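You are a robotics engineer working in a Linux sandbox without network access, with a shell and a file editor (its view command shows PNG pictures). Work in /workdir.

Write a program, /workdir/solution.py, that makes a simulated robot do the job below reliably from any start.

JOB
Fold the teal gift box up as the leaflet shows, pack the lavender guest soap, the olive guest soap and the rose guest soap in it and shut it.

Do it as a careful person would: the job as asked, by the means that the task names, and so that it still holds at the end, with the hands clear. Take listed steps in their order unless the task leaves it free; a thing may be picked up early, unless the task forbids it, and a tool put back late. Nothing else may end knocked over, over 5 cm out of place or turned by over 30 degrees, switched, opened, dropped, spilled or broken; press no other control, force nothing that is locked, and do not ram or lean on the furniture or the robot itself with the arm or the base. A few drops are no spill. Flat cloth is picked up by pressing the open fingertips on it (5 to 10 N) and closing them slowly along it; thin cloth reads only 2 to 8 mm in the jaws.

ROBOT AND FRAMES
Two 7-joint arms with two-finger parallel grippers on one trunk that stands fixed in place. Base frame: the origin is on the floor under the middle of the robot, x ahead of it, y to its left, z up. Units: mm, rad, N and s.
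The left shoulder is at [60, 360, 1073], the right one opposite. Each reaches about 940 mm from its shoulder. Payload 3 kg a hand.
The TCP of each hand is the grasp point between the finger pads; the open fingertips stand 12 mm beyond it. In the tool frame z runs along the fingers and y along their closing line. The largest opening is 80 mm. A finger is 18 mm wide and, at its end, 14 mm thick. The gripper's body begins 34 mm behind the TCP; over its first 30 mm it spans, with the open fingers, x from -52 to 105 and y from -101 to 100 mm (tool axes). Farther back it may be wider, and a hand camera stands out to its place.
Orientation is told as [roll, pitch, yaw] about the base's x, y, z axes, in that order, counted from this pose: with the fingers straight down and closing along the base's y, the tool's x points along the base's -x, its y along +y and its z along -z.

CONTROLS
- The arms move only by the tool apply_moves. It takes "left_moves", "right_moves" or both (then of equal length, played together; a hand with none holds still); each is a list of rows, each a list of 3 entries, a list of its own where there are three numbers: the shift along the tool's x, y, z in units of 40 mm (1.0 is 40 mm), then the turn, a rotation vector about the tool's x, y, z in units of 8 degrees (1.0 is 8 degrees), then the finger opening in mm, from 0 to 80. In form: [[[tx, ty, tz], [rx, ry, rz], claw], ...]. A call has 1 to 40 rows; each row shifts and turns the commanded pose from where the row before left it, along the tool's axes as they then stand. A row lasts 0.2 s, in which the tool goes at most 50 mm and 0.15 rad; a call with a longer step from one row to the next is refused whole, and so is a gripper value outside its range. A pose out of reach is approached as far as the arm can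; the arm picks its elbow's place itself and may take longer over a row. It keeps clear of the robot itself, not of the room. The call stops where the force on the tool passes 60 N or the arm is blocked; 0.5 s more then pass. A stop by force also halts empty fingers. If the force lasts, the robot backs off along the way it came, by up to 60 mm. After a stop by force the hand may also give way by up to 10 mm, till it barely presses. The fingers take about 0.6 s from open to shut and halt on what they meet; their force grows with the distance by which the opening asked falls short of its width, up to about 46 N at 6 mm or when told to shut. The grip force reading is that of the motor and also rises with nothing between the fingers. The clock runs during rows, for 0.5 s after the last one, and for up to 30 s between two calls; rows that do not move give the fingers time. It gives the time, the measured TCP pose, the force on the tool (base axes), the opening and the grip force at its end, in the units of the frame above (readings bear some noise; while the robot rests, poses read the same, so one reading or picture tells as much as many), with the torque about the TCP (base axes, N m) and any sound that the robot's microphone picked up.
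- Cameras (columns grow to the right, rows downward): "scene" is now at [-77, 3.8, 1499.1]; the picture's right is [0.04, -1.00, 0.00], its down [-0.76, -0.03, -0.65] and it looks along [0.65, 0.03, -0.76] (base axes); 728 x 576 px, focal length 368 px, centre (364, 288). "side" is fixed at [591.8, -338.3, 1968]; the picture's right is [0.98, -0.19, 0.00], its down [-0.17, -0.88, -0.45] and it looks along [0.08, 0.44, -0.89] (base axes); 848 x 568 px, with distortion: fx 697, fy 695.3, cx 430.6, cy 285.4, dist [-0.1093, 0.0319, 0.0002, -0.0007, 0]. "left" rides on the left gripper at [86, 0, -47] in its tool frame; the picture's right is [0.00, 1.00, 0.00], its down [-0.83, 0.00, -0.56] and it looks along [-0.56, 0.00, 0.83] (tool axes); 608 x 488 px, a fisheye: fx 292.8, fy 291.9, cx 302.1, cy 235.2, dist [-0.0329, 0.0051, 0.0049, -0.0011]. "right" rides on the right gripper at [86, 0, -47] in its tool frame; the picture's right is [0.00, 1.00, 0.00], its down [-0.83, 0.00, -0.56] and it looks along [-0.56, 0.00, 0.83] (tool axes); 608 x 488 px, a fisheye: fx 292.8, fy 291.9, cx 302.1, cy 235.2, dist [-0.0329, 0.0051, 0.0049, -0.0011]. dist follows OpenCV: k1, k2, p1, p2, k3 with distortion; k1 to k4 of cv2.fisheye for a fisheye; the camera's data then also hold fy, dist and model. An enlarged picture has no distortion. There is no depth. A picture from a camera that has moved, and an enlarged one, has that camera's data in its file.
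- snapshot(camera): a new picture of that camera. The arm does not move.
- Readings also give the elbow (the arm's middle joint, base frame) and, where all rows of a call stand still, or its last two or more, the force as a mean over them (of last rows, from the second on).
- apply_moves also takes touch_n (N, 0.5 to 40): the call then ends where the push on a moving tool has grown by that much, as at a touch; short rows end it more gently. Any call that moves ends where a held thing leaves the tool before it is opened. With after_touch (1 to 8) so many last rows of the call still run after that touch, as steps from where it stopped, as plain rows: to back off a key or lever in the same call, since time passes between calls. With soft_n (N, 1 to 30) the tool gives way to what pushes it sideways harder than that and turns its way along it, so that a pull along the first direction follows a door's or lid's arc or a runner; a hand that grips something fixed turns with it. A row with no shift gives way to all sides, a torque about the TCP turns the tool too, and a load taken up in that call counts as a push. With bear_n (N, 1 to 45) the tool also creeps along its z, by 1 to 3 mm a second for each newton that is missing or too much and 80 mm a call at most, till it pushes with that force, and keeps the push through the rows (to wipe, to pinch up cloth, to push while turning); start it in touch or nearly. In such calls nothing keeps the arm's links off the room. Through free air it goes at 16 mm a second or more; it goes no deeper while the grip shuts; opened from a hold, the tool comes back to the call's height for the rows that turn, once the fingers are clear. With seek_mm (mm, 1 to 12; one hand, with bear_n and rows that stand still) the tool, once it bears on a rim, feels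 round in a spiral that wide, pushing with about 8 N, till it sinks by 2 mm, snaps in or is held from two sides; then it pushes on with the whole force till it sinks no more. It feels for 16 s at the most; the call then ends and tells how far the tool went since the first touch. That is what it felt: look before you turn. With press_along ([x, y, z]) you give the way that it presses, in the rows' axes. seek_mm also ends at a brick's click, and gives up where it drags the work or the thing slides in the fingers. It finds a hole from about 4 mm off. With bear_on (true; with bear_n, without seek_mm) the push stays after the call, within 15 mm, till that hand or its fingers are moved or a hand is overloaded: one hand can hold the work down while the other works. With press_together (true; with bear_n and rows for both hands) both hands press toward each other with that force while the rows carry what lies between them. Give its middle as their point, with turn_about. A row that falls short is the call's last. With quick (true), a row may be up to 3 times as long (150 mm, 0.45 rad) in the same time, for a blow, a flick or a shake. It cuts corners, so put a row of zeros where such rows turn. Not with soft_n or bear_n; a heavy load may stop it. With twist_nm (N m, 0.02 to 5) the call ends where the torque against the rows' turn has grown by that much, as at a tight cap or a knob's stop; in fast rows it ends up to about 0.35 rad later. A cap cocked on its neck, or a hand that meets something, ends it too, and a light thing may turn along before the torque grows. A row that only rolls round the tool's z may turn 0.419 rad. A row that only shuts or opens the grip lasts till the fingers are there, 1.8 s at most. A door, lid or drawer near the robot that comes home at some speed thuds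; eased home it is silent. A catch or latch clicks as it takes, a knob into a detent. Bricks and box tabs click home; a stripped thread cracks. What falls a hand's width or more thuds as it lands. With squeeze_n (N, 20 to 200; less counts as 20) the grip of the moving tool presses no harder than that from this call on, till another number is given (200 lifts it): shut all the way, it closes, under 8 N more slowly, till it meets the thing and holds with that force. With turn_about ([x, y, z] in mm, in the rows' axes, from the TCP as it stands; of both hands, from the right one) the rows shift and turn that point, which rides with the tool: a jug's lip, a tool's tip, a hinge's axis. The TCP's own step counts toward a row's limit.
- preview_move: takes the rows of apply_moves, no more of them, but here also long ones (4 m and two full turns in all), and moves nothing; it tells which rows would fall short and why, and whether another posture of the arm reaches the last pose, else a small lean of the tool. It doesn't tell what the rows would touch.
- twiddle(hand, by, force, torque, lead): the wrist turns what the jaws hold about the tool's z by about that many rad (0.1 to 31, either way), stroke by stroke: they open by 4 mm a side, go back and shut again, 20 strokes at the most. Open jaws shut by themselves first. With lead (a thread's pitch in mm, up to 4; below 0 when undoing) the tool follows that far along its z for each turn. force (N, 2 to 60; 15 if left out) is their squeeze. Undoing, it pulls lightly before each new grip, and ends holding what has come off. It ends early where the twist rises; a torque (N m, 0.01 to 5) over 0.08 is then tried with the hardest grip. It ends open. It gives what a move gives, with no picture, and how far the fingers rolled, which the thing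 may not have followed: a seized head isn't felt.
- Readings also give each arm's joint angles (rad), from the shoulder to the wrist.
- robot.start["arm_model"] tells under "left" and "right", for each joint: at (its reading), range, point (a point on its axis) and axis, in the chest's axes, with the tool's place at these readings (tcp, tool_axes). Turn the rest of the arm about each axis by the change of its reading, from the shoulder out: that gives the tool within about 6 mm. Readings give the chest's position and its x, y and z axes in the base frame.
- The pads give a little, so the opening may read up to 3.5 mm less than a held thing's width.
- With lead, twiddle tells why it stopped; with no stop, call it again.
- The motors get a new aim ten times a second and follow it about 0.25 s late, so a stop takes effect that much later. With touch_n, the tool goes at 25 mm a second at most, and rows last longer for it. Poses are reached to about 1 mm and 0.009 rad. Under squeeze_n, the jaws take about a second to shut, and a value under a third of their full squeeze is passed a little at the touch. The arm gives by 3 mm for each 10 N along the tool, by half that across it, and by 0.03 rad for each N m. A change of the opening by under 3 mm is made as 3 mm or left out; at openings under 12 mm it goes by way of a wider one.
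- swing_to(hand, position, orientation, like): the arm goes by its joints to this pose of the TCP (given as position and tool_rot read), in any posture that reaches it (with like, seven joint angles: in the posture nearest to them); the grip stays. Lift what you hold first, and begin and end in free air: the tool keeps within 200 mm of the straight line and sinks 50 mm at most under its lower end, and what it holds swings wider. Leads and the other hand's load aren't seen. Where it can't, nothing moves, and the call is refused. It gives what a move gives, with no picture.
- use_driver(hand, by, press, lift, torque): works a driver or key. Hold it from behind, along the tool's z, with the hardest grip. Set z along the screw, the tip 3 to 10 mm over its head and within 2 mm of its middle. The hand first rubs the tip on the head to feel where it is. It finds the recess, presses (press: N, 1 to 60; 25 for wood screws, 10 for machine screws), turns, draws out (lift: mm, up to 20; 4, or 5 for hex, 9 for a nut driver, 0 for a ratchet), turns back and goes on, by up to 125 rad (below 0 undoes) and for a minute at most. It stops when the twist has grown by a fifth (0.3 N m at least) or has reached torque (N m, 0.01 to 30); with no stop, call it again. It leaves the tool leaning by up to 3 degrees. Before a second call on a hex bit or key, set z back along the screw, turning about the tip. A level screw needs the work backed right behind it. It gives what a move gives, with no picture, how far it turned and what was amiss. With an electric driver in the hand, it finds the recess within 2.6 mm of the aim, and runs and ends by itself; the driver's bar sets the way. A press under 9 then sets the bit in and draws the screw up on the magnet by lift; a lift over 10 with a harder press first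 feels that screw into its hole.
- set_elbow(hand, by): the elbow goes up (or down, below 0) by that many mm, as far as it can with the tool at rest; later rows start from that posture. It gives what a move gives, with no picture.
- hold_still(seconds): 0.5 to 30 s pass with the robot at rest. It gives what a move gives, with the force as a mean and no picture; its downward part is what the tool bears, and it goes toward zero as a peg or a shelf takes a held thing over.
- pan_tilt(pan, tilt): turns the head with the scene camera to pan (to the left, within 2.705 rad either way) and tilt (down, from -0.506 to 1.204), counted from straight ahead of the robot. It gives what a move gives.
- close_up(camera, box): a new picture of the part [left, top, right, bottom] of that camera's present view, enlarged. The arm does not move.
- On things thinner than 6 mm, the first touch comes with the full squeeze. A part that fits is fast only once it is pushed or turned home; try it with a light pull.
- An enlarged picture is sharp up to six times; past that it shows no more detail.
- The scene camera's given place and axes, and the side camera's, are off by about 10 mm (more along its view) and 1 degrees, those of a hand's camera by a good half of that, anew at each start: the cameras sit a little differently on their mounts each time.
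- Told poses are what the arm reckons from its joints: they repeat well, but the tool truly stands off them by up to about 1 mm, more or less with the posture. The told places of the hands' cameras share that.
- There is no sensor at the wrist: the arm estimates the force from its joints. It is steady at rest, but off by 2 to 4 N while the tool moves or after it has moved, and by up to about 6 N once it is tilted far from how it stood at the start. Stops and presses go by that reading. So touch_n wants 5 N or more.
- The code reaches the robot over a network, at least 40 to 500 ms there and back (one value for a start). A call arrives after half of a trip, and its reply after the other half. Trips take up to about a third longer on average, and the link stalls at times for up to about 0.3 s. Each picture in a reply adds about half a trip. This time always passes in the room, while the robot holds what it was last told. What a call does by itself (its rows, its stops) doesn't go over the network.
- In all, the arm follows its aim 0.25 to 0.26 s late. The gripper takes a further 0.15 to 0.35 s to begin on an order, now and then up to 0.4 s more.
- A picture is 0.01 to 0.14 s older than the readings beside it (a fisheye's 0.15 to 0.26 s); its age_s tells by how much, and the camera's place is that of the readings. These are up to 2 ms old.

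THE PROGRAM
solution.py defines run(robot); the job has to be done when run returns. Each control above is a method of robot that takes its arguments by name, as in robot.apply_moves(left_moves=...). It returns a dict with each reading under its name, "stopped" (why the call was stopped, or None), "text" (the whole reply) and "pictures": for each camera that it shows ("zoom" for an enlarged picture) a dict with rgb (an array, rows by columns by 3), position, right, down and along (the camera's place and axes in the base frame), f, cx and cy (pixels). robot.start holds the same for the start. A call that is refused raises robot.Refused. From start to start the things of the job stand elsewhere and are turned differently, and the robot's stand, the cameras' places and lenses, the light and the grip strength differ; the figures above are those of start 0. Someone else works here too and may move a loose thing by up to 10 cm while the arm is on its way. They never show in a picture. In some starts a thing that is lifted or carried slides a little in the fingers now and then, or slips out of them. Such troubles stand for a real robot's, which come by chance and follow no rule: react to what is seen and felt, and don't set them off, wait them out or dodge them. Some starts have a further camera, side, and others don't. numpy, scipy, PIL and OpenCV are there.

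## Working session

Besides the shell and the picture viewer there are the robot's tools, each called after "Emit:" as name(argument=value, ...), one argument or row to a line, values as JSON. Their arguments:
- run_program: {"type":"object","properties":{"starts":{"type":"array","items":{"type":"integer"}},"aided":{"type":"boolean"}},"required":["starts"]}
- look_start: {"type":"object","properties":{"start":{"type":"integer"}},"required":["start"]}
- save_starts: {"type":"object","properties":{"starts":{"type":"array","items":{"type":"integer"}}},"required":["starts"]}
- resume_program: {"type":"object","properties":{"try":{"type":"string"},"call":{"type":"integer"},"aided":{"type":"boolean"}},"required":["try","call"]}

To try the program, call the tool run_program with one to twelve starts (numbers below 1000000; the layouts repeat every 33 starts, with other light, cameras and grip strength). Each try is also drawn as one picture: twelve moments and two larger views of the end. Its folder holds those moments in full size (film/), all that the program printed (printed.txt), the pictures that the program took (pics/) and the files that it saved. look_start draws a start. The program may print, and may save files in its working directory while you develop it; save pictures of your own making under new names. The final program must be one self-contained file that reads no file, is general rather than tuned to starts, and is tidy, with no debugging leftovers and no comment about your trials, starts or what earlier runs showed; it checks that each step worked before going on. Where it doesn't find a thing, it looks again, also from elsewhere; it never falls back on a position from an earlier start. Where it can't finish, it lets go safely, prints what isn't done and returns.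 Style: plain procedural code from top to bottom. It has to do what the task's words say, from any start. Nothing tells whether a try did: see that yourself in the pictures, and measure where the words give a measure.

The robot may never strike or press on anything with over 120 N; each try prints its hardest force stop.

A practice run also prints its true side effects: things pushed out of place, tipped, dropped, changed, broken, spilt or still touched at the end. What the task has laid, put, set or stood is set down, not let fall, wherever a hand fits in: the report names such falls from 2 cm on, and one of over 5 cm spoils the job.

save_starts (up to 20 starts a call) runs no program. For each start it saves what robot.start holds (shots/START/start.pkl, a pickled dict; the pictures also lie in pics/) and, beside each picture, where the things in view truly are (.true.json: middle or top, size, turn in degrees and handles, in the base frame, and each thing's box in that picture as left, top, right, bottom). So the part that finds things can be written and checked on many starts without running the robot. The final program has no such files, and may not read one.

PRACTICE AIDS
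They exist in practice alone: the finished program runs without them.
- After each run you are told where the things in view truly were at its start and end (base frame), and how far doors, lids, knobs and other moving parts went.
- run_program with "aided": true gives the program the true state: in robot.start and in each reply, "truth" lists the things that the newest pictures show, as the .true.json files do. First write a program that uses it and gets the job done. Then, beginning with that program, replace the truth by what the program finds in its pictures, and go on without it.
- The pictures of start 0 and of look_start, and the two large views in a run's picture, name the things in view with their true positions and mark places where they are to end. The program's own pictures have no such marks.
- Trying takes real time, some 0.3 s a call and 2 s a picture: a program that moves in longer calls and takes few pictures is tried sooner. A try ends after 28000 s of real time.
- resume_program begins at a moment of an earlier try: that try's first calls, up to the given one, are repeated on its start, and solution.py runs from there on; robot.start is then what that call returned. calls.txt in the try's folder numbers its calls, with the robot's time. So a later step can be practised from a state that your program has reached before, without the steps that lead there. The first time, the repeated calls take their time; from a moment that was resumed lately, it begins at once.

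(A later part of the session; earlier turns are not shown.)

Emit:
run_program(
  starts=[755,751,757,753,750,742,729,741,730,739,744,746],
  aided=true,
)

```text
start 755: the program ran to its end; ended at 1243 s after 583 calls; force stops 0; side effects: none; picture: runs/090_start755/film.png
truly, at the start (base frame, mm): teal gift box middle [603.0, 430.0, 734.0], turned 48.0 degrees; lavender guest soap middle [666.0, 161.0, 753.0], turned -152.0 degrees; teal gift box inside top [602.0, 431.0, 735.0], turned 48.0 degrees; olive guest soap middle [696.0, 96.0, 753.0], turned -155.0 degrees; rose guest soap middle [726.0, 30.0, 753.0], turned -158.0 degrees; hand towel middle [689.0, -209.0, 1165.0], its own corners [[573.0, -243.0, 1037.0], [806.0, -190.0, 1039.0], [798.0, -168.0, 1047.0], [573.0, -232.0, 1048.0]], 6% lying open; teal gift box left lid wing middle [404.0, 462.0, 734.0], turned to 0.0 degrees (shut 90.0, open 0.0); teal gift box left back ear middle [459.0, 398.0, 734.0], turned to 0.0 degrees (shut 90.0, open 0.0); teal gift box lid middle [480.0, 542.0, 734.0], turned to -0.0 degrees (shut 90.0, open 0.0); teal gift box back wall middle [539.0, 487.0, 734.0], turned to -0.0 degrees (shut 90.0, open 0.0); teal gift box lid flap middle [423.0, 593.0, 734.0], turned to 0.0 degrees (shut 90.0, open 0.0); soap drying board middle [696.0, 96.0, 737.0], turned -155.0 degrees; teal gift box left side middle [522.0, 340.0, 734.0], turned to 0.0 degrees (shut 90.0, open 0.0); teal gift box right lid wing middle [551.0, 625.0, 734.0], turned to 0.0 degrees (shut 90.0, open 0.0); teal gift box right back ear middle [621.0, 576.0, 734.0], turned to 0.0 degrees (shut 90.0, open 0.0); teal gift box left front ear middle [587.0, 282.0, 734.0], turned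 to -0.0 degrees (shut 90.0, open 0.0)
truly, at the end (base frame, mm): teal gift box middle [460.0, 246.0, 734.0], turned 13.0 degrees; lavender guest soap middle [498.0, 262.0, 746.0], turned -77.0 degrees; teal gift box inside top [460.0, 247.0, 735.0], turned 13.0 degrees; olive guest soap middle [455.0, 252.0, 746.0], turned -77.0 degrees; rose guest soap middle [413.0, 242.0, 746.0], turned -77.0 degrees; hand towel middle [689.0, -209.0, 1165.0], its own corners [[573.0, -243.0, 1037.0], [806.0, -190.0, 1039.0], [798.0, -168.0, 1047.0], [573.0, -232.0, 1048.0]], 6% lying open; teal gift box left back ear middle [379.0, 287.0, 758.0], turned to 89.4 degrees (shut 90.0, open 0.0); teal gift box back wall middle [446.0, 307.0, 758.0], turned to 87.6 degrees (shut 90.0, open 0.0); teal gift box lid middle [458.0, 253.0, 779.0], turned to 95.0 degrees (shut 90.0, open 0.0); teal gift box right back ear middle [514.0, 319.0, 758.0], turned to 89.4 degrees (shut 90.0, open 0.0); teal gift box left lid wing middle [372.0, 230.0, 762.0], turned to 99.0 degrees (shut 90.0, open 0.0); teal gift box left side middle [366.0, 224.0, 758.0], turned to 89.7 degrees (shut 90.0, open 0.0); teal gift box right lid wing middle [546.0, 271.0, 762.0], turned to 98.6 degrees (shut 90.0, open 0.0); teal gift box wall top middle [473.0, 189.0, 782.0], turned to 91.2 degrees (shut 90.0, open 0.0); teal gift box right side middle [554.0, 268.0, 758.0], turned to 89.7 degrees (shut 90.0, open 0.0); teal gift box lid flap middle [471.0, 197.0, 757.0], turned to 84.6 degrees (shut 90.0, open 0.0)
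truly, parts that move: teal gift box left lid wing turns from 90 (shut) to 0 (open) degrees: 0 at the start, 0 to 170.9 on the way, 99 at the end; teal gift box left back ear turns from 90 (shut) to 0 (open) degrees: 0 at the start, 0 to 150.5 on the way, 89.4 at the end; teal gift box lid turns from 90 (shut) to 0 (open) degrees: -0 at the start, -0.4 to 95 on the way, 95 at the end; teal gift box back wall turns from 90 (shut) to 0 (open) degrees: -0 at the start, -0.5 to 90.5 on the way, 87.6 at the end; teal gift box lid flap turns from 90 (shut) to 0 (open) degrees: 0 at the start, 0 to 114.8 on the way, 84.6 at the end; teal gift box left side turns from 90 (shut) to 0 (open) degrees: 0 at the start, 0 to 132.7 on the way, 89.7 at the end; teal gift box right lid wing turns from 90 (shut) to 0 (open) degrees: 0 at the start, 0 to 170.4 on the way, 98.6 at the end; teal gift box right back ear turns from 90 (shut) to 0 (open) degrees: 0 at the start, 0 to 151.9 on the way, 89.4 at the end
The box is folded, packed and shut.

start 751: the program ran to its end; ended at 1441 s after 609 calls; force stops 0; side effects: none; picture: runs/090_start751/film.png
truly, at the start (base frame, mm): teal gift box middle [676.0, 58.0, 736.0], turned 2.0 degrees; lavender guest soap middle [627.0, -171.0, 755.0], turned -170.0 degrees; teal gift box inside top [676.0, 60.0, 738.0], turned 2.0 degrees; olive guest soap middle [635.0, -243.0, 755.0], turned -173.0 degrees; rose guest soap middle [643.0, -314.0, 755.0], turned -176.0 degrees; hand towel middle [513.0, -522.0, 1168.0], its own corners [[394.0, -497.0, 1040.0], [624.0, -561.0, 1041.0], [628.0, -538.0, 1050.0], [400.0, -487.0, 1051.0]], 6% lying open; teal gift box lid middle [672.0, 224.0, 736.0], turned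 to -0.0 degrees (shut 90.0, open 0.0); teal gift box lid flap middle [670.0, 300.0, 736.0], turned to 0.0 degrees (shut 90.0, open 0.0); teal gift box left lid wing middle [562.0, 224.0, 736.0], turned to 0.0 degrees (shut 90.0, open 0.0); teal gift box back wall middle [674.0, 144.0, 736.0], turned to -0.0 degrees (shut 90.0, open 0.0); teal gift box right lid wing middle [781.0, 230.0, 736.0], turned to 0.0 degrees (shut 90.0, open 0.0); soap drying board middle [635.0, -243.0, 740.0], turned -173.0 degrees; teal gift box left back ear middle [553.0, 140.0, 736.0], turned to 0.0 degrees (shut 90.0, open 0.0); teal gift box right back ear middle [794.0, 147.0, 736.0], turned to 0.0 degrees (shut 90.0, open 0.0); teal gift box left side middle [555.0, 55.0, 736.0], turned to 0.0 degrees (shut 90.0, open 0.0); teal gift box right side middle [797.0, 61.0, 736.0], turned to 0.0 degrees (shut 90.0, open 0.0)
truly, at the end (base frame, mm): teal gift box middle [599.0, 55.0, 736.0], turned -15.0 degrees; lavender guest soap middle [639.0, 52.0, 748.0], turned 75.0 degrees; teal gift box inside top [599.0, 57.0, 738.0], turned -15.0 degrees; olive guest soap middle [598.0, 64.0, 748.0], turned 75.0 degrees; rose guest soap middle [558.0, 73.0, 748.0], turned 74.0 degrees; hand towel middle [513.0, -522.0, 1168.0], its own corners [[394.0, -497.0, 1040.0], [624.0, -561.0, 1041.0], [628.0, -538.0, 1050.0], [400.0, -487.0, 1051.0]], 6% lying open
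truly, parts that move: teal gift box lid turns from 90 (shut) to 0 (open) degrees: -0 at the start, -0.4 to 93.2 on the way, 93.2 at the end; teal gift box lid flap turns from 90 (shut) to 0 (open) degrees: 0 at the start, 0 to 112.9 on the way, 86.9 at the end; teal gift box left lid wing turns from 90 (shut) to 0 (open) degrees: 0 at the start, 0 to 169.9 on the way, 100 at the end; teal gift box back wall turns from 90 (shut) to 0 (open) degrees: -0 at the start, -0.6 to 90.5 on the way, 89.6 at the end; teal gift box right lid wing turns from 90 (shut) to 0 (open) degrees: 0 at the start, 0 to 169.8 on the way, 99.9 at the end; teal gift box left back ear turns from 90 (shut) to 0 (open) degrees: 0 at the start, 0 to 150 on the way, 89.6 at the end; teal gift box right back ear turns from 90 (shut) to 0 (open) degrees: 0 at the start, 0 to 149.3 on the way, 89.6 at the end; teal gift box left side turns from 90 (shut) to 0 (open) degrees: 0 at the start, -0.2 to 134 on the way, 89.5 at the end
The box is folded, packed and shut.

start 757: the program ran to its end; ended at 1026 s after 499 calls; force stops 0; side effects: none; picture: runs/090_start757/film.png
truly, at the start (base frame, mm): teal gift box middle [480.0, 136.0, 746.0], turned -99.0 degrees; lavender guest soap middle [604.0, -171.0, 765.0], turned 110.0 degrees; teal gift box inside top [482.0, 136.0, 747.0], turned -99.0 degrees; olive guest soap middle [535.0, -192.0, 765.0], turned 107.0 degrees; rose guest soap middle [466.0, -213.0, 765.0], turned 104.0 degrees; hand towel middle [527.0, -481.0, 1177.0], its own corners [[406.0, -482.0, 1049.0], [644.0, -493.0, 1051.0], [642.0, -470.0, 1059.0], [409.0, -471.0, 1060.0]], 6% lying open; teal gift box back wall middle [565.0, 123.0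, 746.0], turned to -0.0 degrees (shut 90.0, open 0.0); teal gift box lid middle [644.0, 110.0, 746.0], turned to -0.0 degrees (shut 90.0, open 0.0); soap drying board middle [535.0, -192.0, 749.0], turned 107.0 degrees; teal gift box right back ear middle [546.0, 4.0, 746.0], turned to 0.0 degrees (shut 90.0, open 0.0); teal gift box right lid wing middle [630.0, 2.0, 746.0], turned to 0.0 degrees (shut 90.0, open 0.0); teal gift box left back ear middle [583.0, 242.0, 746.0], turned to 0.0 degrees (shut 90.0, open 0.0); teal gift box left lid wing middle [664.0, 218.0, 746.0], turned to 0.0 degrees (shut 90.0, open 0.0); teal gift box lid flap middle [719.0, 99.0, 746.0], turned to 0.0 degrees (shut 90.0, open 0.0); teal gift box right side middle [461.0, 17.0, 746.0], turned to 0.0 degrees (shut 90.0, open 0.0); teal gift box left side middle [499.0, 255.0, 746.0], turned to 0.0 degrees (shut 90.0, open 0.0)
truly, at the end (base frame, mm): teal gift box middle [551.0, 82.0, 746.0], turned 4.0 degrees; lavender guest soap middle [591.0, 92.0, 758.0], turned 93.0 degrees; teal gift box inside top [550.0, 84.0, 747.0], turned 4.0 degrees; olive guest soap middle [549.0, 89.0, 758.0], turned 93.0 degrees; rose guest soap middle [509.0, 88.0, 758.0], turned 93.0 degrees; hand towel middle [527.0, -481.0, 1177.0], its own corners [[406.0, -482.0, 1049.0], [644.0, -493.0, 1051.0], [642.0, -470.0, 1059.0], [409.0, -471.0, 1060.0]], 6% lying open; soap drying board middle [535.0, -192.0, 749.0], turned 107.0 degrees
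truly, parts that move: teal gift box back wall turns from 90 (shut) to 0 (open) degrees: -0 at the start, -0.7 to 90.5 on the way, 87.6 at the end; teal gift box lid turns from 90 (shut) to 0 (open) degrees: -0 at the start, -0.5 to 95.3 on the way, 95.3 at the end; teal gift box right back ear turns from 90 (shut) to 0 (open) degrees: 0 at the start, -0.6 to 151.7 on the way, 89.5 at the end; teal gift box right lid wing turns from 90 (shut) to 0 (open) degrees: 0 at the start, 0 to 170 on the way, 98.8 at the end; teal gift box left back ear turns from 90 (shut) to 0 (open) degrees: 0 at the start, 0 to 149.1 on the way, 89.5 at the end; teal gift box left lid wing turns from 90 (shut) to 0 (open) degrees: 0 at the start, 0 to 169.9 on the way, 98.8 at the end; teal gift box lid flap turns from 90 (shut) to 0 (open) degrees: 0 at the start, 0 to 114.6 on the way, 84.4 at the end; teal gift box right side turns from 90 (shut) to 0 (open) degrees: 0 at the start, 0 to 134.5 on the way, 89.7 at the end
pack_soap: the fingers did not get the rose soap
The box is folded, packed and shut.

start 753: the program ran to its end; ended at 1089 s after 511 calls; force stops 0; side effects: none; picture: runs/090_start753/film.png
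truly, at the start (base frame, mm): teal gift box middle [548.0, 308.0, 739.0], turned -32.0 degrees; lavender guest soap middle [579.0, 71.0, 758.0], turned -102.0 degrees; teal gift box inside top [549.0, 309.0, 741.0], turned -32.0 degrees; olive guest soap middle [649.0, 52.0, 758.0], turned -105.0 degrees; rose guest soap middle [718.0, 33.0, 758.0], turned -108.0 degrees; teal gift box left back ear middle [491.0, 444.0, 739.0], turned to 0.0 degrees (shut 90.0, open 0.0); teal gift box left side middle [446.0, 372.0, 739.0], turned to 0.0 degrees (shut 90.0, open 0.0); teal gift box back wall middle [594.0, 381.0, 739.0], turned to -0.0 degrees (shut 90.0, open 0.0); hand towel middle [644.0, -289.0, 1171.0], its own corners [[525.0, -311.0, 1043.0], [762.0, -281.0, 1044.0], [756.0, -259.0, 1053.0], [526.0, -300.0, 1054.0]], 6% lying open; teal gift box left lid wing middle [545.0, 509.0, 739.0], turned to 0.0 degrees (shut 90.0, open 0.0); teal gift box lid middle [637.0, 449.0, 739.0], turned to -0.0 degrees (shut 90.0, open 0.0); teal gift box left front ear middle [400.0, 298.0, 739.0], turned to -0.0 degrees (shut 90.0, open 0.0); teal gift box front wall middle [503.0, 235.0, 739.0], turned to -0.0 degrees (shut 90.0, open 0.0); soap drying board middle [649.0, 52.0, 743.0], turned -105.0 degrees; teal gift box wall top middle [488.0, 212.0, 739.0], turned to -0.0 degrees (shut 90.0, open 0.0); teal gift box lid flap middle [677.0, 513.0, 739.0], turned to 0.0 degrees (shut 90.0, open 0.0)
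truly, at the end (base frame, mm): teal gift box middle [469.0, 233.0, 739.0], turned 5.0 degrees; lavender guest soap middle [509.0, 242.0, 751.0], turned -85.0 degrees; teal gift box inside top [469.0, 234.0, 741.0], turned 5.0 degrees; olive guest soap middle [466.0, 240.0, 751.0], turned -86.0 degrees; rose guest soap middle [429.0, 236.0, 751.0], turned -85.0 degrees; hand towel middle [644.0, -289.0, 1171.0], its own corners [[525.0, -311.0, 1043.0], [762.0, -281.0, 1044.0], [756.0, -259.0, 1053.0], [526.0, -300.0, 1054.0]], 6% lying open; teal gift box left back ear middle [395.0, 285.0, 763.0], turned to 89.4 degrees (shut 90.0, open 0.0); teal gift box back wall middle [464.0, 295.0, 764.0], turned to 87.6 degrees (shut 90.0, open 0.0); teal gift box lid middle [468.0, 240.0, 784.0], turned to 95.5 degrees (shut 90.0, open 0.0); teal gift box left lid wing middle [379.0, 230.0, 767.0], turned to 98.4 degrees (shut 90.0, open 0.0); teal gift box left side middle [373.0, 225.0, 764.0], turned to 89.8 degrees (shut 90.0, open 0.0); teal gift box right back ear middle [533.0, 297.0, 763.0], turned to 89.4 degrees (shut 90.0, open 0.0); teal gift box wall top middle [474.0, 174.0, 787.0], turned to 92.4 degrees (shut 90.0, open 0.0); teal gift box right lid wing middle [558.0, 246.0, 767.0], turned to 98.6 degrees (shut 90.0, open 0.0); teal gift box left front ear middle [407.0, 169.0, 764.0], turned to 89.6 degrees (shut 90.0, open 0.0); teal gift box right side middle [565.0, 241.0, 764.0], turned to 89.8 degrees (shut 90.0, open 0.0)
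truly, parts that move: teal gift box left back ear turns from 90 (shut) to 0 (open) degrees: 0 at the start, -0.9 to 148.9 on the way, 89.4 at the end; teal gift box left side turns from 90 (shut) to 0 (open) degrees: 0 at the start, 0 to 134.7 on the way, 89.8 at the end; teal gift box back wall turns from 90 (shut) to 0 (open) degrees: -0 at the start, -0.5 to 90.5 on the way, 87.6 at the end; teal gift box left lid wing turns from 90 (shut) to 0 (open) degrees: 0 at the start, 0 to 169.5 on the way, 98.4 at the end; teal gift box lid turns from 90 (shut) to 0 (open) degrees: -0 at the start, -0.4 to 95.5 on the way, 95.5 at the end; teal gift box left front ear turns from 90 (shut) to 0 (open) degrees: -0 at the start, -0.9 to 128.7 on the way, 89.6 at the end; teal gift box front wall turns from 90 (shut) to 0 (open) degrees: -0 at the start, -0 to 90.5 on the way, 89.4 at the end; teal gift box wall top turns from 90 (shut) to 0 (open) degrees: -0 at the start, -0.8 to 97.9 on the way, 92.4 at the end
The box is folded, packed and shut.

start 750: the program ran to its end; ended at 1154 s after 527 calls; force stops 0; side effects: none; picture: runs/090_start750/film.png
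truly, at the start (base frame, mm): teal gift box middle [554.0, 115.0, 750.0], turned -106.0 degrees; lavender guest soap middle [486.0, -263.0, 769.0], turned -18.0 degrees; teal gift box inside top [556.0, 114.0, 751.0], turned -106.0 degrees; olive guest soap middle [511.0, -196.0, 769.0], turned -21.0 degrees; rose guest soap middle [537.0, -128.0, 769.0], turned -24.0 degrees; hand towel middle [557.0, -469.0, 1181.0], its own corners [[436.0, -474.0, 1053.0], [675.0, -479.0, 1055.0], [672.0, -456.0, 1063.0], [439.0, -463.0, 1064.0]], 6% lying open; soap drying board middle [511.0, -196.0, 753.0], turned -21.0 degrees; teal gift box left side middle [587.0, 231.0, 750.0], turned to 0.0 degrees (shut 90.0, open 0.0); teal gift box left front ear middle [503.0, 255.0, 750.0], turned to -0.0 degrees (shut 90.0, open 0.0); teal gift box left back ear middle [669.0, 207.0, 750.0], turned to 0.0 degrees (shut 90.0, open 0.0); teal gift box front wall middle [472.0, 138.0, 750.0], turned to -0.0 degrees (shut 90.0, open 0.0); teal gift box right back ear middle [603.0, -25.0, 750.0], turned to 0.0 degrees (shut 90.0, open 0.0); teal gift box wall top middle [445.0, 146.0, 750.0], turned to -0.0 degrees (shut 90.0, open 0.0); teal gift box back wall middle [636.0, 91.0, 750.0], turned to -0.0 degrees (shut 90.0, open 0.0); teal gift box right side middle [521.0, -1.0, 750.0], turned to 0.0 degrees (shut 90.0, open 0.0); teal gift box inner wall middle [419.0, 153.0, 750.0], turned to -0.0 degrees (shut 90.0, open 0.0)
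truly, at the end (base frame, mm): teal gift box middle [530.0, 125.0, 750.0], turned 5.0 degrees; lavender guest soap middle [570.0, 135.0, 762.0], turned -87.0 degrees; teal gift box inside top [530.0, 127.0, 751.0], turned 5.0 degrees; olive guest soap middle [527.0, 134.0, 762.0], turned -87.0 degrees; rose guest soap middle [487.0, 128.0, 762.0], turned -86.0 degrees; hand towel middle [557.0, -469.0, 1181.0], its own corners [[436.0, -474.0, 1053.0], [675.0, -479.0, 1055.0], [672.0, -456.0, 1063.0], [439.0, -463.0, 1064.0]], 6% lying open; soap drying board middle [511.0, -196.0, 753.0], turned -21.0 degrees; teal gift box left back ear middle [456.0, 178.0, 774.0], turned to 89.5 degrees (shut 90.0, open 0.0); teal gift box back wall middle [525.0, 187.0, 774.0], turned to 87.6 degrees (shut 90.0, open 0.0)
truly, parts that move: teal gift box left side turns from 90 (shut) to 0 (open) degrees: 0 at the start, 0 to 133.2 on the way, 89.8 at the end; teal gift box left front ear turns from 90 (shut) to 0 (open) degrees: -0 at the start, -0 to 129.4 on the way, 89.6 at the end; teal gift box left back ear turns from 90 (shut) to 0 (open) degrees: 0 at the start, 0 to 149.5 on the way, 89.5 at the end; teal gift box front wall turns from 90 (shut) to 0 (open) degrees: -0 at the start, -0 to 94.2 on the way, 89.4 at the end; teal gift box right back ear turns from 90 (shut) to 0 (open) degrees: 0 at the start, 0 to 151 on the way, 89.5 at the end; teal gift box wall top turns from 90 (shut) to 0 (open) degrees: -0 at the start, -0 to 98.5 on the way, 91.4 at the end; teal gift box back wall turns from 90 (shut) to 0 (open) degrees: -0 at the start, -0.6 to 90.5 on the way, 87.6 at the end; teal gift box right side turns from 90 (shut) to 0 (open) degrees: 0 at the start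, 0 to 133.2 on the way, 89.8 at the end
The box is folded, packed and shut.

start 742: the program ran to its end; ended at 1294 s after 625 calls; force stops 0; side effects: none; picture: runs/090_start742/film.png
truly, at the start (base frame, mm): teal gift box middle [551.0, 91.0, 745.0], turned 106.0 degrees; lavender guest soap middle [546.0, -267.0, 764.0], turned 70.0 degrees; teal gift box inside top [550.0, 91.0, 746.0], turned 106.0 degrees; olive guest soap middle [480.0, -239.0, 764.0], turned 67.0 degrees; rose guest soap middle [414.0, -211.0, 764.0], turned 64.0 degrees; hand towel middle [443.0, -577.0, 1176.0], its own corners [[325.0, -554.0, 1048.0], [556.0, -613.0, 1050.0], [559.0, -590.0, 1058.0], [330.0, -544.0, 1059.0]], 6% lying open; teal gift box inner wall middle [686.0, 130.0, 745.0], turned to 0.0 degrees (shut 90.0, open 0.0); teal gift box wall top middle [660.0, 123.0, 745.0], turned to 0.0 degrees (shut 90.0, open 0.0); teal gift box front wall middle [634.0, 115.0, 745.0], turned to -0.0 degrees (shut 90.0, open 0.0); teal gift box right front ear middle [602.0, 231.0, 745.0], turned to -0.0 degrees (shut 90.0, open 0.0); teal gift box right side middle [518.0, 207.0, 745.0], turned to 0.0 degrees (shut 90.0, open 0.0); soap drying board middle [480.0, -239.0, 748.0], turned 67.0 degrees; teal gift box left front ear middle [669.0, 0.0, 745.0], turned to -0.0 degrees (shut 90.0, open 0.0); teal gift box left side middle [585.0, -25.0, 745.0], turned to -0.0 degrees (shut 90.0, open 0.0); teal gift box back wall middle [469.0, 68.0, 745.0], turned to -0.0 degrees (shut 90.0, open 0.0); teal gift box right back ear middle [436.0, 184.0, 745.0], turned to 0.0 degrees (shut 90.0, open 0.0)
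truly, at the end (base frame, mm): teal gift box middle [593.0, 38.0, 745.0], turned 6.0 degrees; lavender guest soap middle [633.0, 48.0, 757.0], turned 95.0 degrees; teal gift box inside top [593.0, 40.0, 746.0], turned 6.0 degrees; olive guest soap middle [592.0, 45.0, 757.0], turned 95.0 degrees; rose guest soap middle [551.0, 42.0, 757.0], turned -85.0 degrees; hand towel middle [443.0, -577.0, 1176.0], its own corners [[325.0, -554.0, 1048.0], [556.0, -613.0, 1050.0], [559.0, -590.0, 1058.0], [330.0, -544.0, 1059.0]], 6% lying open; soap drying board middle [480.0, -239.0, 748.0], turned 67.0 degrees
truly, parts that move: teal gift box inner wall turns from 90 (shut) to 0 (open) degrees: 0 at the start, -0.1 to 120.3 on the way, 89.7 at the end; teal gift box wall top turns from 90 (shut) to 0 (open) degrees: 0 at the start, -0.1 to 90.5 on the way, 89.4 at the end; teal gift box front wall turns from 90 (shut) to 0 (open) degrees: -0 at the start, -0 to 96.1 on the way, 89.4 at the end; teal gift box right front ear turns from 90 (shut) to 0 (open) degrees: -0 at the start, -0 to 132.1 on the way, 89.6 at the end; teal gift box right side turns from 90 (shut) to 0 (open) degrees: 0 at the start, 0 to 132.5 on the way, 89.4 at the end; teal gift box left front ear turns from 90 (shut) to 0 (open) degrees: -0 at the start, -0 to 130.2 on the way, 89.6 at the end; teal gift box left side turns from 90 (shut) to 0 (open) degrees: -0 at the start, -0.1 to 133.8 on the way, 89.4 at the end; teal gift box back wall turns from 90 (shut) to 0 (open) degrees: -0 at the start, -0.7 to 90.5 on the way, 90.3 at the end
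The box is folded, packed and shut.

start 729: the program ran to its end; ended at 992 s after 490 calls; force stops 0; side effects: none; picture: runs/090_start729/film.png
truly, at the start (base frame, mm): teal gift box middle [502.0, -53.0, 750.0], turned -85.0 degrees; lavender guest soap middle [590.0, -342.0, 769.0], turned 93.0 degrees; teal gift box inside top [504.0, -53.0, 751.0], turned -85.0 degrees; olive guest soap middle [518.0, -342.0, 769.0], turned 90.0 degrees; rose guest soap middle [446.0, -341.0, 769.0], turned 87.0 degrees; soap drying board middle [518.0, -342.0, 753.0], turned 90.0 degrees; teal gift box left front ear middle [405.0, 60.0, 750.0], turned to -0.0 degrees (shut 90.0, open 0.0); teal gift box right front ear middle [425.0, -180.0, 750.0], turned to -0.0 degrees (shut 90.0, open 0.0); teal gift box left side middle [492.0, 68.0, 750.0], turned to 0.0 degrees (shut 90.0, open 0.0); teal gift box front wall middle [417.0, -60.0, 750.0], turned to -0.0 degrees (shut 90.0, open 0.0); teal gift box wall top middle [389.0, -62.0, 750.0], turned to -0.0 degrees (shut 90.0, open 0.0); teal gift box inner wall middle [363.0, -64.0, 750.0], turned to -0.0 degrees (shut 90.0, open 0.0); teal gift box right side middle [512.0, -173.0, 750.0], turned to 0.0 degrees (shut 90.0, open 0.0); hand towel middle [385.0, -671.0, 1181.0], its own corners [[267.0, -643.0, 1053.0], [496.0, -711.0, 1055.0], [500.0, -688.0, 1063.0], [273.0, -633.0, 1064.0]], 6% lying open; teal gift box left back ear middle [577.0, 74.0, 750.0], turned to 0.0 degrees (shut 90.0, open 0.0); teal gift box right back ear middle [597.0, -166.0, 750.0], turned to 0.0 degrees (shut 90.0, open 0.0)
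truly, at the end (base frame, mm): teal gift box middle [549.0, -73.0, 750.0], turned -5.0 degrees; lavender guest soap middle [591.0, -70.0, 762.0], turned 84.0 degrees; teal gift box inside top [550.0, -72.0, 751.0], turned -5.0 degrees; olive guest soap middle [549.0, -67.0, 762.0], turned 84.0 degrees; rose guest soap middle [508.0, -63.0, 762.0], turned 84.0 degrees; teal gift box left front ear middle [477.0, -126.0, 774.0], turned to 89.6 degrees (shut 90.0, open 0.0); hand towel middle [385.0, -671.0, 1181.0], its own corners [[267.0, -643.0, 1053.0], [496.0, -711.0, 1055.0], [500.0, -688.0, 1063.0], [273.0, -633.0, 1064.0]], 6% lying open; teal gift box wall top middle [545.0, -132.0, 798.0], turned to 92.0 degrees (shut 90.0, open 0.0); soap drying board middle [518.0, -342.0, 753.0], turned 90.0 degrees; teal gift box left side middle [453.0, -65.0, 774.0], turned to 89.5 degrees (shut 90.0, open 0.0); teal gift box left lid wing middle [461.0, -63.0, 777.0], turned to 99.6 degrees (shut 90.0, open 0.0); teal gift box front wall middle [544.0, -135.0, 774.0], turned to 89.4 degrees (shut 90.0, open 0.0); teal gift box inner wall middle [545.0, -128.0, 774.0], turned to 87.2 degrees (shut 90.0, open 0.0); teal gift box lid flap middle [545.0, -124.0, 772.0], turned to 87.1 degrees (shut 90.0, open 0.0); teal gift box lid middle [550.0, -68.0, 795.0], turned to 93.0 degrees (shut 90.0, open 0.0)
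truly, parts that move: teal gift box left front ear turns from 90 (shut) to 0 (open) degrees: -0 at the start, -0 to 129.7 on the way, 89.6 at the end; teal gift box right front ear turns from 90 (shut) to 0 (open) degrees: -0 at the start, -0 to 130.5 on the way, 89.6 at the end; teal gift box left side turns from 90 (shut) to 0 (open) degrees: 0 at the start, 0 to 134 on the way, 89.5 at the end; teal gift box front wall turns from 90 (shut) to 0 (open) degrees: -0 at the start, -0 to 95.3 on the way, 89.4 at the end; teal gift box wall top turns from 90 (shut) to 0 (open) degrees: -0 at the start, -0 to 96 on the way, 92 at the end; teal gift box inner wall turns from 90 (shut) to 0 (open) degrees: -0 at the start, -0 to 108.9 on the way, 87.2 at the end; teal gift box right side turns from 90 (shut) to 0 (open) degrees: 0 at the start, 0 to 133.3 on the way, 89.5 at the end; teal gift box left back ear turns from 90 (shut) to 0 (open) degrees: 0 at the start, 0 to 150.4 on the way, 89.6 at the end
pack_soap: the fingers did not get the rose soap
The box is folded, packed and shut.

start 741: the program ran to its end; ended at 1140 s after 492 calls; force stops 0; side effects: none; picture: runs/090_start741/film.png
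truly, at the start (base frame, mm): teal gift box middle [561.0, 67.0, 746.0], turned -127.0 degrees; lavender guest soap middle [519.0, -186.0, 765.0], turned -147.0 degrees; teal gift box inside top [562.0, 66.0, 747.0], turned -127.0 degrees; olive guest soap middle [554.0, -249.0, 765.0], turned -150.0 degrees; rose guest soap middle [590.0, -311.0, 765.0], turned -153.0 degrees; hand towel middle [523.0, -535.0, 1177.0], its own corners [[403.0, -521.0, 1049.0], [638.0, -562.0, 1051.0], [639.0, -539.0, 1059.0], [408.0, -511.0, 1060.0]], 6% lying open; teal gift box left side middle [634.0, 163.0, 746.0], turned to 0.0 degrees (shut 90.0, open 0.0); teal gift box left front ear middle [565.0, 216.0, 746.0], turned to -0.0 degrees (shut 90.0, open 0.0); soap drying board middle [554.0, -249.0, 749.0], turned -150.0 degrees; teal gift box left back ear middle [702.0, 111.0, 746.0], turned to 0.0 degrees (shut 90.0, open 0.0); teal gift box front wall middle [493.0, 119.0, 746.0], turned to -0.0 degrees (shut 90.0, open 0.0); teal gift box wall top middle [471.0, 136.0, 746.0], turned to -0.0 degrees (shut 90.0, open 0.0); teal gift box inner wall middle [450.0, 152.0, 746.0], turned to -0.0 degrees (shut 90.0, open 0.0); teal gift box back wall middle [629.0, 15.0, 746.0], turned to -0.0 degrees (shut 90.0, open 0.0); teal gift box left lid wing middle [762.0, 51.0, 746.0], turned to 0.0 degrees (shut 90.0, open 0.0); teal gift box lid middle [693.0, -34.0, 746.0], turned to -0.0 degrees (shut 90.0, open 0.0)
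truly, at the end (base frame, mm): teal gift box middle [607.0, 42.0, 746.0], turned -10.0 degrees; lavender guest soap middle [650.0, 41.0, 758.0], turned 80.0 degrees; teal gift box inside top [607.0, 44.0, 747.0], turned -10.0 degrees; olive guest soap middle [608.0, 48.0, 758.0], turned 79.0 degrees; rose guest soap middle [568.0, 57.0, 758.0], turned 79.0 degrees; hand towel middle [523.0, -535.0, 1177.0], its own corners [[403.0, -521.0, 1049.0], [638.0, -562.0, 1051.0], [639.0, -539.0, 1059.0], [408.0, -511.0, 1060.0]], 6% lying open; soap drying board middle [554.0, -249.0, 749.0], turned -150.0 degrees
truly, parts that move: teal gift box left side turns from 90 (shut) to 0 (open) degrees: 0 at the start, 0 to 134.1 on the way, 89.8 at the end; teal gift box left front ear turns from 90 (shut) to 0 (open) degrees: -0 at the start, -0.1 to 129 on the way, 89.6 at the end; teal gift box left back ear turns from 90 (shut) to 0 (open) degrees: 0 at the start, 0 to 148 on the way, 89.5 at the end; teal gift box front wall turns from 90 (shut) to 0 (open) degrees: -0 at the start, -0 to 90.5 on the way, 89.4 at the end; teal gift box wall top turns from 90 (shut) to 0 (open) degrees: -0 at the start, -0.3 to 98 on the way, 90.9 at the end; teal gift box inner wall turns from 90 (shut) to 0 (open) degrees: -0 at the start, -0.5 to 111.1 on the way, 88.2 at the end; teal gift box back wall turns from 90 (shut) to 0 (open) degrees: -0 at the start, -0.6 to 90.5 on the way, 87.6 at the end; teal gift box left lid wing turns from 90 (shut) to 0 (open) degrees: 0 at the start, -0.1 to 170.3 on the way, 98.9 at the end
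The box is folded, packed and shut.

start 730: the program ran to its end; ended at 1160 s after 521 calls; force stops 0; side effects: none; picture: runs/090_start730/film.png
truly, at the start (base frame, mm): teal gift box middle [683.0, 279.0, 736.0], turned -175.0 degrees; lavender guest soap middle [886.0, -60.0, 755.0], turned 107.0 degrees; teal gift box inside top [683.0, 277.0, 738.0], turned -175.0 degrees; olive guest soap middle [816.0, -77.0, 755.0], turned 104.0 degrees; rose guest soap middle [746.0, -95.0, 755.0], turned 101.0 degrees; hand towel middle [776.0, -370.0, 1168.0], its own corners [[658.0, -398.0, 1040.0], [893.0, -356.0, 1041.0], [886.0, -334.0, 1050.0], [659.0, -386.0, 1051.0]], 6% lying open; teal gift box right side middle [563.0, 268.0, 736.0], turned to 0.0 degrees (shut 90.0, open 0.0); teal gift box right back ear middle [571.0, 183.0, 736.0], turned to 0.0 degrees (shut 90.0, open 0.0); teal gift box right front ear middle [555.0, 355.0, 736.0], turned to -0.0 degrees (shut 90.0, open 0.0); teal gift box right lid wing middle [589.0, 100.0, 736.0], turned to 0.0 degrees (shut 90.0, open 0.0); teal gift box back wall middle [691.0, 193.0, 736.0], turned to -0.0 degrees (shut 90.0, open 0.0); teal gift box front wall middle [675.0, 364.0, 736.0], turned to -0.0 degrees (shut 90.0, open 0.0); teal gift box wall top middle [673.0, 391.0, 736.0], turned to -0.0 degrees (shut 90.0, open 0.0); teal gift box inner wall middle [670.0, 418.0, 736.0], turned to -0.0 degrees (shut 90.0, open 0.0); teal gift box lid middle [698.0, 113.0, 736.0], turned to -0.0 degrees (shut 90.0, open 0.0); soap drying board middle [816.0, -77.0, 740.0], turned 104.0 degrees
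truly, at the end (base frame, mm): teal gift box middle [597.0, 86.0, 736.0], turned 9.0 degrees; lavender guest soap middle [640.0, 99.0, 748.0], turned -82.0 degrees; teal gift box inside top [597.0, 88.0, 738.0], turned 9.0 degrees; olive guest soap middle [595.0, 94.0, 748.0], turned -82.0 degrees; rose guest soap middle [552.0, 87.0, 748.0], turned 99.0 degrees; hand towel middle [776.0, -370.0, 1168.0], its own corners [[658.0, -398.0, 1040.0], [893.0, -356.0, 1041.0], [886.0, -334.0, 1050.0], [659.0, -386.0, 1051.0]], 6% lying open
truly, parts that move: teal gift box right side turns from 90 (shut) to 0 (open) degrees: 0 at the start, 0 to 133.1 on the way, 89.7 at the end; teal gift box right back ear turns from 90 (shut) to 0 (open) degrees: 0 at the start, 0 to 151.7 on the way, 89.4 at the end; teal gift box right front ear turns from 90 (shut) to 0 (open) degrees: -0 at the start, -0 to 128.8 on the way, 89.6 at the end; teal gift box right lid wing turns from 90 (shut) to 0 (open) degrees: 0 at the start, 0 to 170.3 on the way, 98.4 at the end; teal gift box back wall turns from 90 (shut) to 0 (open) degrees: -0 at the start, -0.6 to 90.5 on the way, 87.6 at the end; teal gift box front wall turns from 90 (shut) to 0 (open) degrees: -0 at the start, -0 to 90.6 on the way, 89.4 at the end; teal gift box wall top turns from 90 (shut) to 0 (open) degrees: -0 at the start, -0.1 to 97.6 on the way, 92.6 at the end; teal gift box inner wall turns from 90 (shut) to 0 (open) degrees: -0 at the start, -0.3 to 108.9 on the way, 86.6 at the end
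The box is folded, packed and shut.

start 739: the program ran to its end; ended at 1078 s after 516 calls; force stops 0; side effects: none; picture: runs/090_start739/film.png
truly, at the start (base frame, mm): teal gift box middle [626.0, 175.0, 743.0], turned -83.0 degrees; lavender guest soap middle [749.0, -143.0, 762.0], turned -19.0 degrees; teal gift box inside top [628.0, 175.0, 744.0], turned -83.0 degrees; olive guest soap middle [776.0, -76.0, 762.0], turned -22.0 degrees; rose guest soap middle [803.0, -10.0, 762.0], turned -25.0 degrees; teal gift box left side middle [612.0, 295.0, 743.0], turned to 0.0 degrees (shut 90.0, open 0.0); teal gift box left front ear middle [525.0, 285.0, 743.0], turned to -0.0 degrees (shut 90.0, open 0.0); teal gift box left back ear middle [697.0, 305.0, 743.0], turned to 0.0 degrees (shut 90.0, open 0.0); teal gift box front wall middle [541.0, 165.0, 743.0], turned to -0.0 degrees (shut 90.0, open 0.0); teal gift box right front ear middle [554.0, 45.0, 743.0], turned to -0.0 degrees (shut 90.0, open 0.0); teal gift box wall top middle [514.0, 162.0, 743.0], turned to -0.0 degrees (shut 90.0, open 0.0); teal gift box back wall middle [711.0, 185.0, 743.0], turned to -0.0 degrees (shut 90.0, open 0.0); hand towel middle [724.0, -410.0, 1174.0], its own corners [[604.0, -426.0, 1046.0], [842.0, -407.0, 1048.0], [837.0, -385.0, 1056.0], [606.0, -415.0, 1057.0]], 6% lying open; teal gift box inner wall middle [487.0, 159.0, 743.0], turned to -0.0 degrees (shut 90.0, open 0.0); teal gift box left lid wing middle [781.0, 304.0, 743.0], turned to 0.0 degrees (shut 90.0, open 0.0); teal gift box right side middle [640.0, 55.0, 743.0], turned to 0.0 degrees (shut 90.0, open 0.0)
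truly, at the end (base frame, mm): teal gift box middle [582.0, 114.0, 743.0], turned 4.0 degrees; lavender guest soap middle [620.0, 123.0, 755.0], turned -87.0 degrees; teal gift box inside top [581.0, 115.0, 744.0], turned 4.0 degrees; olive guest soap middle [577.0, 120.0, 755.0], turned -85.0 degrees; rose guest soap middle [536.0, 119.0, 755.0], turned -87.0 degrees; hand towel middle [724.0, -410.0, 1174.0], its own corners [[604.0, -426.0, 1046.0], [842.0, -407.0, 1048.0], [837.0, -385.0, 1056.0], [606.0, -415.0, 1057.0]], 6% lying open
truly, parts that move: teal gift box left side turns from 90 (shut) to 0 (open) degrees: 0 at the start, 0 to 132.6 on the way, 89.8 at the end; teal gift box left front ear turns from 90 (shut) to 0 (open) degrees: -0 at the start, -0 to 130.1 on the way, 89.6 at the end; teal gift box left back ear turns from 90 (shut) to 0 (open) degrees: 0 at the start, 0 to 148.3 on the way, 89.5 at the end; teal gift box front wall turns from 90 (shut) to 0 (open) degrees: -0 at the start, -0 to 94.3 on the way, 89.4 at the end; teal gift box right front ear turns from 90 (shut) to 0 (open) degrees: -0 at the start, -0 to 133.1 on the way, 89.6 at the end; teal gift box wall top turns from 90 (shut) to 0 (open) degrees: -0 at the start, -0.7 to 97.7 on the way, 91.1 at the end; teal gift box back wall turns from 90 (shut) to 0 (open) degrees: -0 at the start, -0.6 to 90.5 on the way, 87.6 at the end; teal gift box inner wall turns from 90 (shut) to 0 (open) degrees: -0 at the start, -0.4 to 111.5 on the way, 88.1 at the end
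The box is folded, packed and shut.

start 744: the program ran to its end; ended at 1117 s after 572 calls; force stops 0; side effects: none; picture: runs/090_start744/film.png
truly, at the start (base frame, mm): teal gift box middle [519.0, 292.0, 750.0], turned -7.0 degrees; lavender guest soap middle [468.0, -38.0, 769.0], turned -84.0 degrees; teal gift box inside top [520.0, 294.0, 751.0], turned -7.0 degrees; olive guest soap middle [540.0, -35.0, 769.0], turned -87.0 degrees; rose guest soap middle [612.0, -31.0, 769.0], turned -90.0 degrees; soap drying board middle [540.0, -35.0, 753.0], turned -87.0 degrees; teal gift box left back ear middle [410.0, 392.0, 750.0], turned to 0.0 degrees (shut 90.0, open 0.0); teal gift box back wall middle [530.0, 378.0, 750.0], turned to -0.0 degrees (shut 90.0, open 0.0); teal gift box left side middle [400.0, 307.0, 750.0], turned to 0.0 degrees (shut 90.0, open 0.0); teal gift box left lid wing middle [431.0, 474.0, 750.0], turned to 0.0 degrees (shut 90.0, open 0.0); teal gift box lid middle [540.0, 458.0, 750.0], turned to -0.0 degrees (shut 90.0, open 0.0); hand towel middle [693.0, -367.0, 1181.0], its own corners [[577.0, -400.0, 1053.0], [810.0, -348.0, 1055.0], [802.0, -326.0, 1063.0], [577.0, -389.0, 1064.0]], 6% lying open; teal gift box left front ear middle [389.0, 220.0, 750.0], turned to -0.0 degrees (shut 90.0, open 0.0); teal gift box front wall middle [509.0, 207.0, 750.0], turned to -0.0 degrees (shut 90.0, open 0.0); teal gift box wall top middle [506.0, 180.0, 750.0], turned to -0.0 degrees (shut 90.0, open 0.0); teal gift box inner wall middle [502.0, 153.0, 750.0], turned to -0.0 degrees (shut 90.0, open 0.0)
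truly, at the end (base frame, mm): teal gift box middle [482.0, 205.0, 750.0], turned 10.0 degrees; lavender guest soap middle [522.0, 220.0, 762.0], turned -80.0 degrees; teal gift box inside top [482.0, 206.0, 751.0], turned 10.0 degrees; olive guest soap middle [478.0, 212.0, 762.0], turned -81.0 degrees; rose guest soap middle [437.0, 206.0, 762.0], turned -81.0 degrees; hand towel middle [693.0, -367.0, 1181.0], its own corners [[577.0, -400.0, 1053.0], [810.0, -348.0, 1055.0], [802.0, -326.0, 1063.0], [577.0, -389.0, 1064.0]], 6% lying open; teal gift box left back ear middle [404.0, 250.0, 774.0], turned to 89.4 degrees (shut 90.0, open 0.0); teal gift box back wall middle [472.0, 266.0, 774.0], turned to 87.8 degrees (shut 90.0, open 0.0); teal gift box lid middle [481.0, 212.0, 795.0], turned to 95.2 degrees (shut 90.0, open 0.0); teal gift box right back ear middle [541.0, 274.0, 774.0], turned to 89.4 degrees (shut 90.0, open 0.0); teal gift box left lid wing middle [393.0, 194.0, 777.0], turned to 98.3 degrees (shut 90.0, open 0.0); teal gift box left side middle [387.0, 188.0, 774.0], turned to 89.7 degrees (shut 90.0, open 0.0); teal gift box right lid wing middle [569.0, 225.0, 777.0], turned to 99.5 degrees (shut 90.0, open 0.0); small yellow t-shirt middle [599.0, 719.0, 778.0], its own corners (two of the hem, then the upper outer ends) [[551.0, 690.0, 750.0], [547.0, 754.0, 750.0], [557.0, 807.0, 749.0], [646.0, 713.0, 749.0]], the middle of its top edge [575.0, 766.0, 781.0], 21% lying open; teal gift box wall top middle [492.0, 147.0, 798.0], turned to 89.7 degrees (shut 90.0, open 0.0); teal gift box right side middle [578.0, 221.0, 774.0], turned to 89.7 degrees (shut 90.0, open 0.0)
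truly, parts that move: teal gift box left back ear turns from 90 (shut) to 0 (open) degrees: 0 at the start, 0 to 150.2 on the way, 89.4 at the end; teal gift box back wall turns from 90 (shut) to 0 (open) degrees: -0 at the start, -0.6 to 90.5 on the way, 87.8 at the end; teal gift box left side turns from 90 (shut) to 0 (open) degrees: 0 at the start, 0 to 132.8 on the way, 89.7 at the end; teal gift box left lid wing turns from 90 (shut) to 0 (open) degrees: 0 at the start, 0 to 168.3 on the way, 98.3 at the end; teal gift box lid turns from 90 (shut) to 0 (open) degrees: -0 at the start, -0.3 to 95.2 on the way, 95.2 at the end; teal gift box left front ear turns from 90 (shut) to 0 (open) degrees: -0 at the start, -0 to 130 on the way, 89.6 at the end; teal gift box front wall turns from 90 (shut) to 0 (open) degrees: -0 at the start, -0 to 95.1 on the way, 89.4 at the end; teal gift box wall top turns from 90 (shut) to 0 (open) degrees: -0 at the start, -0 to 90.9 on the way, 89.7 at the end
The box is folded, packed and shut.

start 746: the program ran to its end; ended at 1089 s after 538 calls; force stops 0; side effects: none; picture: runs/090_start746/film.png
truly, at the start (base frame, mm): teal gift box middle [657.0, 231.0, 742.0], turned -84.0 degrees; lavender guest soap middle [650.0, -64.0, 761.0], turned -83.0 degrees; teal gift box inside top [659.0, 231.0, 744.0], turned -84.0 degrees; olive guest soap middle [721.0, -59.0, 761.0], turned -86.0 degrees; rose guest soap middle [793.0, -54.0, 761.0], turned -89.0 degrees; hand towel middle [742.0, -385.0, 1174.0], its own corners [[623.0, -405.0, 1045.0], [860.0, -379.0, 1047.0], [855.0, -356.0, 1056.0], [625.0, -394.0, 1057.0]], 6% lying open; teal gift box inner wall middle [518.0, 215.0, 742.0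], turned to -0.0 degrees (shut 90.0, open 0.0); teal gift box wall top middle [545.0, 218.0, 742.0], turned to -0.0 degrees (shut 90.0, open 0.0); teal gift box front wall middle [572.0, 221.0, 742.0], turned to -0.0 degrees (shut 90.0, open 0.0); teal gift box left front ear middle [557.0, 341.0, 742.0], turned to -0.0 degrees (shut 90.0, open 0.0); soap drying board middle [721.0, -59.0, 746.0], turned -86.0 degrees; teal gift box right front ear middle [584.0, 102.0, 742.0], turned to -0.0 degrees (shut 90.0, open 0.0); teal gift box left side middle [644.0, 351.0, 742.0], turned to 0.0 degrees (shut 90.0, open 0.0); teal gift box right side middle [670.0, 111.0, 742.0], turned to 0.0 degrees (shut 90.0, open 0.0); teal gift box back wall middle [742.0, 241.0, 742.0], turned to -0.0 degrees (shut 90.0, open 0.0); teal gift box left back ear middle [728.0, 360.0, 742.0], turned to 0.0 degrees (shut 90.0, open 0.0)
truly, at the end (base frame, mm): teal gift box middle [570.0, 158.0, 742.0], turned 4.0 degrees; lavender guest soap middle [611.0, 167.0, 754.0], turned -87.0 degrees; teal gift box inside top [570.0, 160.0, 744.0], turned 4.0 degrees; olive guest soap middle [566.0, 165.0, 754.0], turned -86.0 degrees; rose guest soap middle [523.0, 163.0, 754.0], turned 93.0 degrees; hand towel middle [742.0, -385.0, 1174.0], its own corners [[623.0, -405.0, 1045.0], [860.0, -379.0, 1047.0], [855.0, -356.0, 1056.0], [625.0, -394.0, 1057.0]], 6% lying open; teal gift box left back ear middle [497.0, 212.0, 766.0], turned to 89.4 degrees (shut 90.0, open 0.0); teal gift box back wall middle [566.0, 220.0, 766.0], turned to 87.8 degrees (shut 90.0, open 0.0)
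truly, parts that move: teal gift box inner wall turns from 90 (shut) to 0 (open) degrees: -0 at the start, -0.9 to 109.6 on the way, 88.2 at the end; teal gift box wall top turns from 90 (shut) to 0 (open) degrees: -0 at the start, -1.4 to 97.8 on the way, 90.9 at the end; teal gift box front wall turns from 90 (shut) to 0 (open) degrees: -0 at the start, -0 to 90.5 on the way, 89.4 at the end; teal gift box left front ear turns from 90 (shut) to 0 (open) degrees: -0 at the start, -0 to 128.6 on the way, 89.6 at the end; teal gift box right front ear turns from 90 (shut) to 0 (open) degrees: -0 at the start, -0 to 129.8 on the way, 89.6 at the end; teal gift box left side turns from 90 (shut) to 0 (open) degrees: 0 at the start, 0 to 133.1 on the way, 89.8 at the end; teal gift box right side turns from 90 (shut) to 0 (open) degrees: 0 at the start, 0 to 133.8 on the way, 89.8 at the end; teal gift box back wall turns from 90 (shut) to 0 (open) degrees: -0 at the start, -0.6 to 90.5 on the way, 87.8 at the end
The box is folded, packed and shut.
```

```bash
cd /workdir && cp -r src src_bak_090 && cat f.sh && ./f.sh && wc solution.py && tail -5 /tmp/new_layout.txt /tmp/new_moved.txt
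```

```text
#!/bin/bash
cd /workdir; python - <<'F'
import glob,ast,re
s=''.join(open(f).read().strip('\n')+'\n\n\n' for f in sorted(glob.glob('src/p*.py'))).rstrip('\n')+'\n'
open('solution.py','w').write(s); t=ast.parse(s)
print(s.count('\n'),'lines; long:',[i+1 for i,l in enumerate(s.split('\n')) if len(l)>120])
names=[n.name for n in t.body if isinstance(n,(ast.FunctionDef,ast.ClassDef))]+[x.id for n in t.body if isinstance(n,ast.Assign) for x in n.targets]
print('unused',[n for n in names if len(re.findall(rf'\b{n}\b',s))<2],'dups',{n for n in names if names.count(n)>1})
for f in ast.walk(t):
    if isinstance(f,ast.FunctionDef):
        st={n.id for n in ast.walk(f) if isinstance(n,ast.Name) and isinstance(n.ctx,ast.Store)}|{a.arg for a in f.args.args}; ld={n.id for n in ast.walk(f) if isinstance(n,ast.Name) and isinstance(n.ctx,ast.Load)}
        if st-ld-{'_'}: print('unused local',f.name,st-ld)
        if st&set(names): print('shadows',f.name,st&set(names))
print([l for l in s.split('\n') if re.search(r'open\(|truth|pickle|debug|TODO',l)])
F
1611 lines; long: []
unused ['run'] dups set()
[]
 1611  9460 73804 solution.pytail: option used in invalid context -- 5
```

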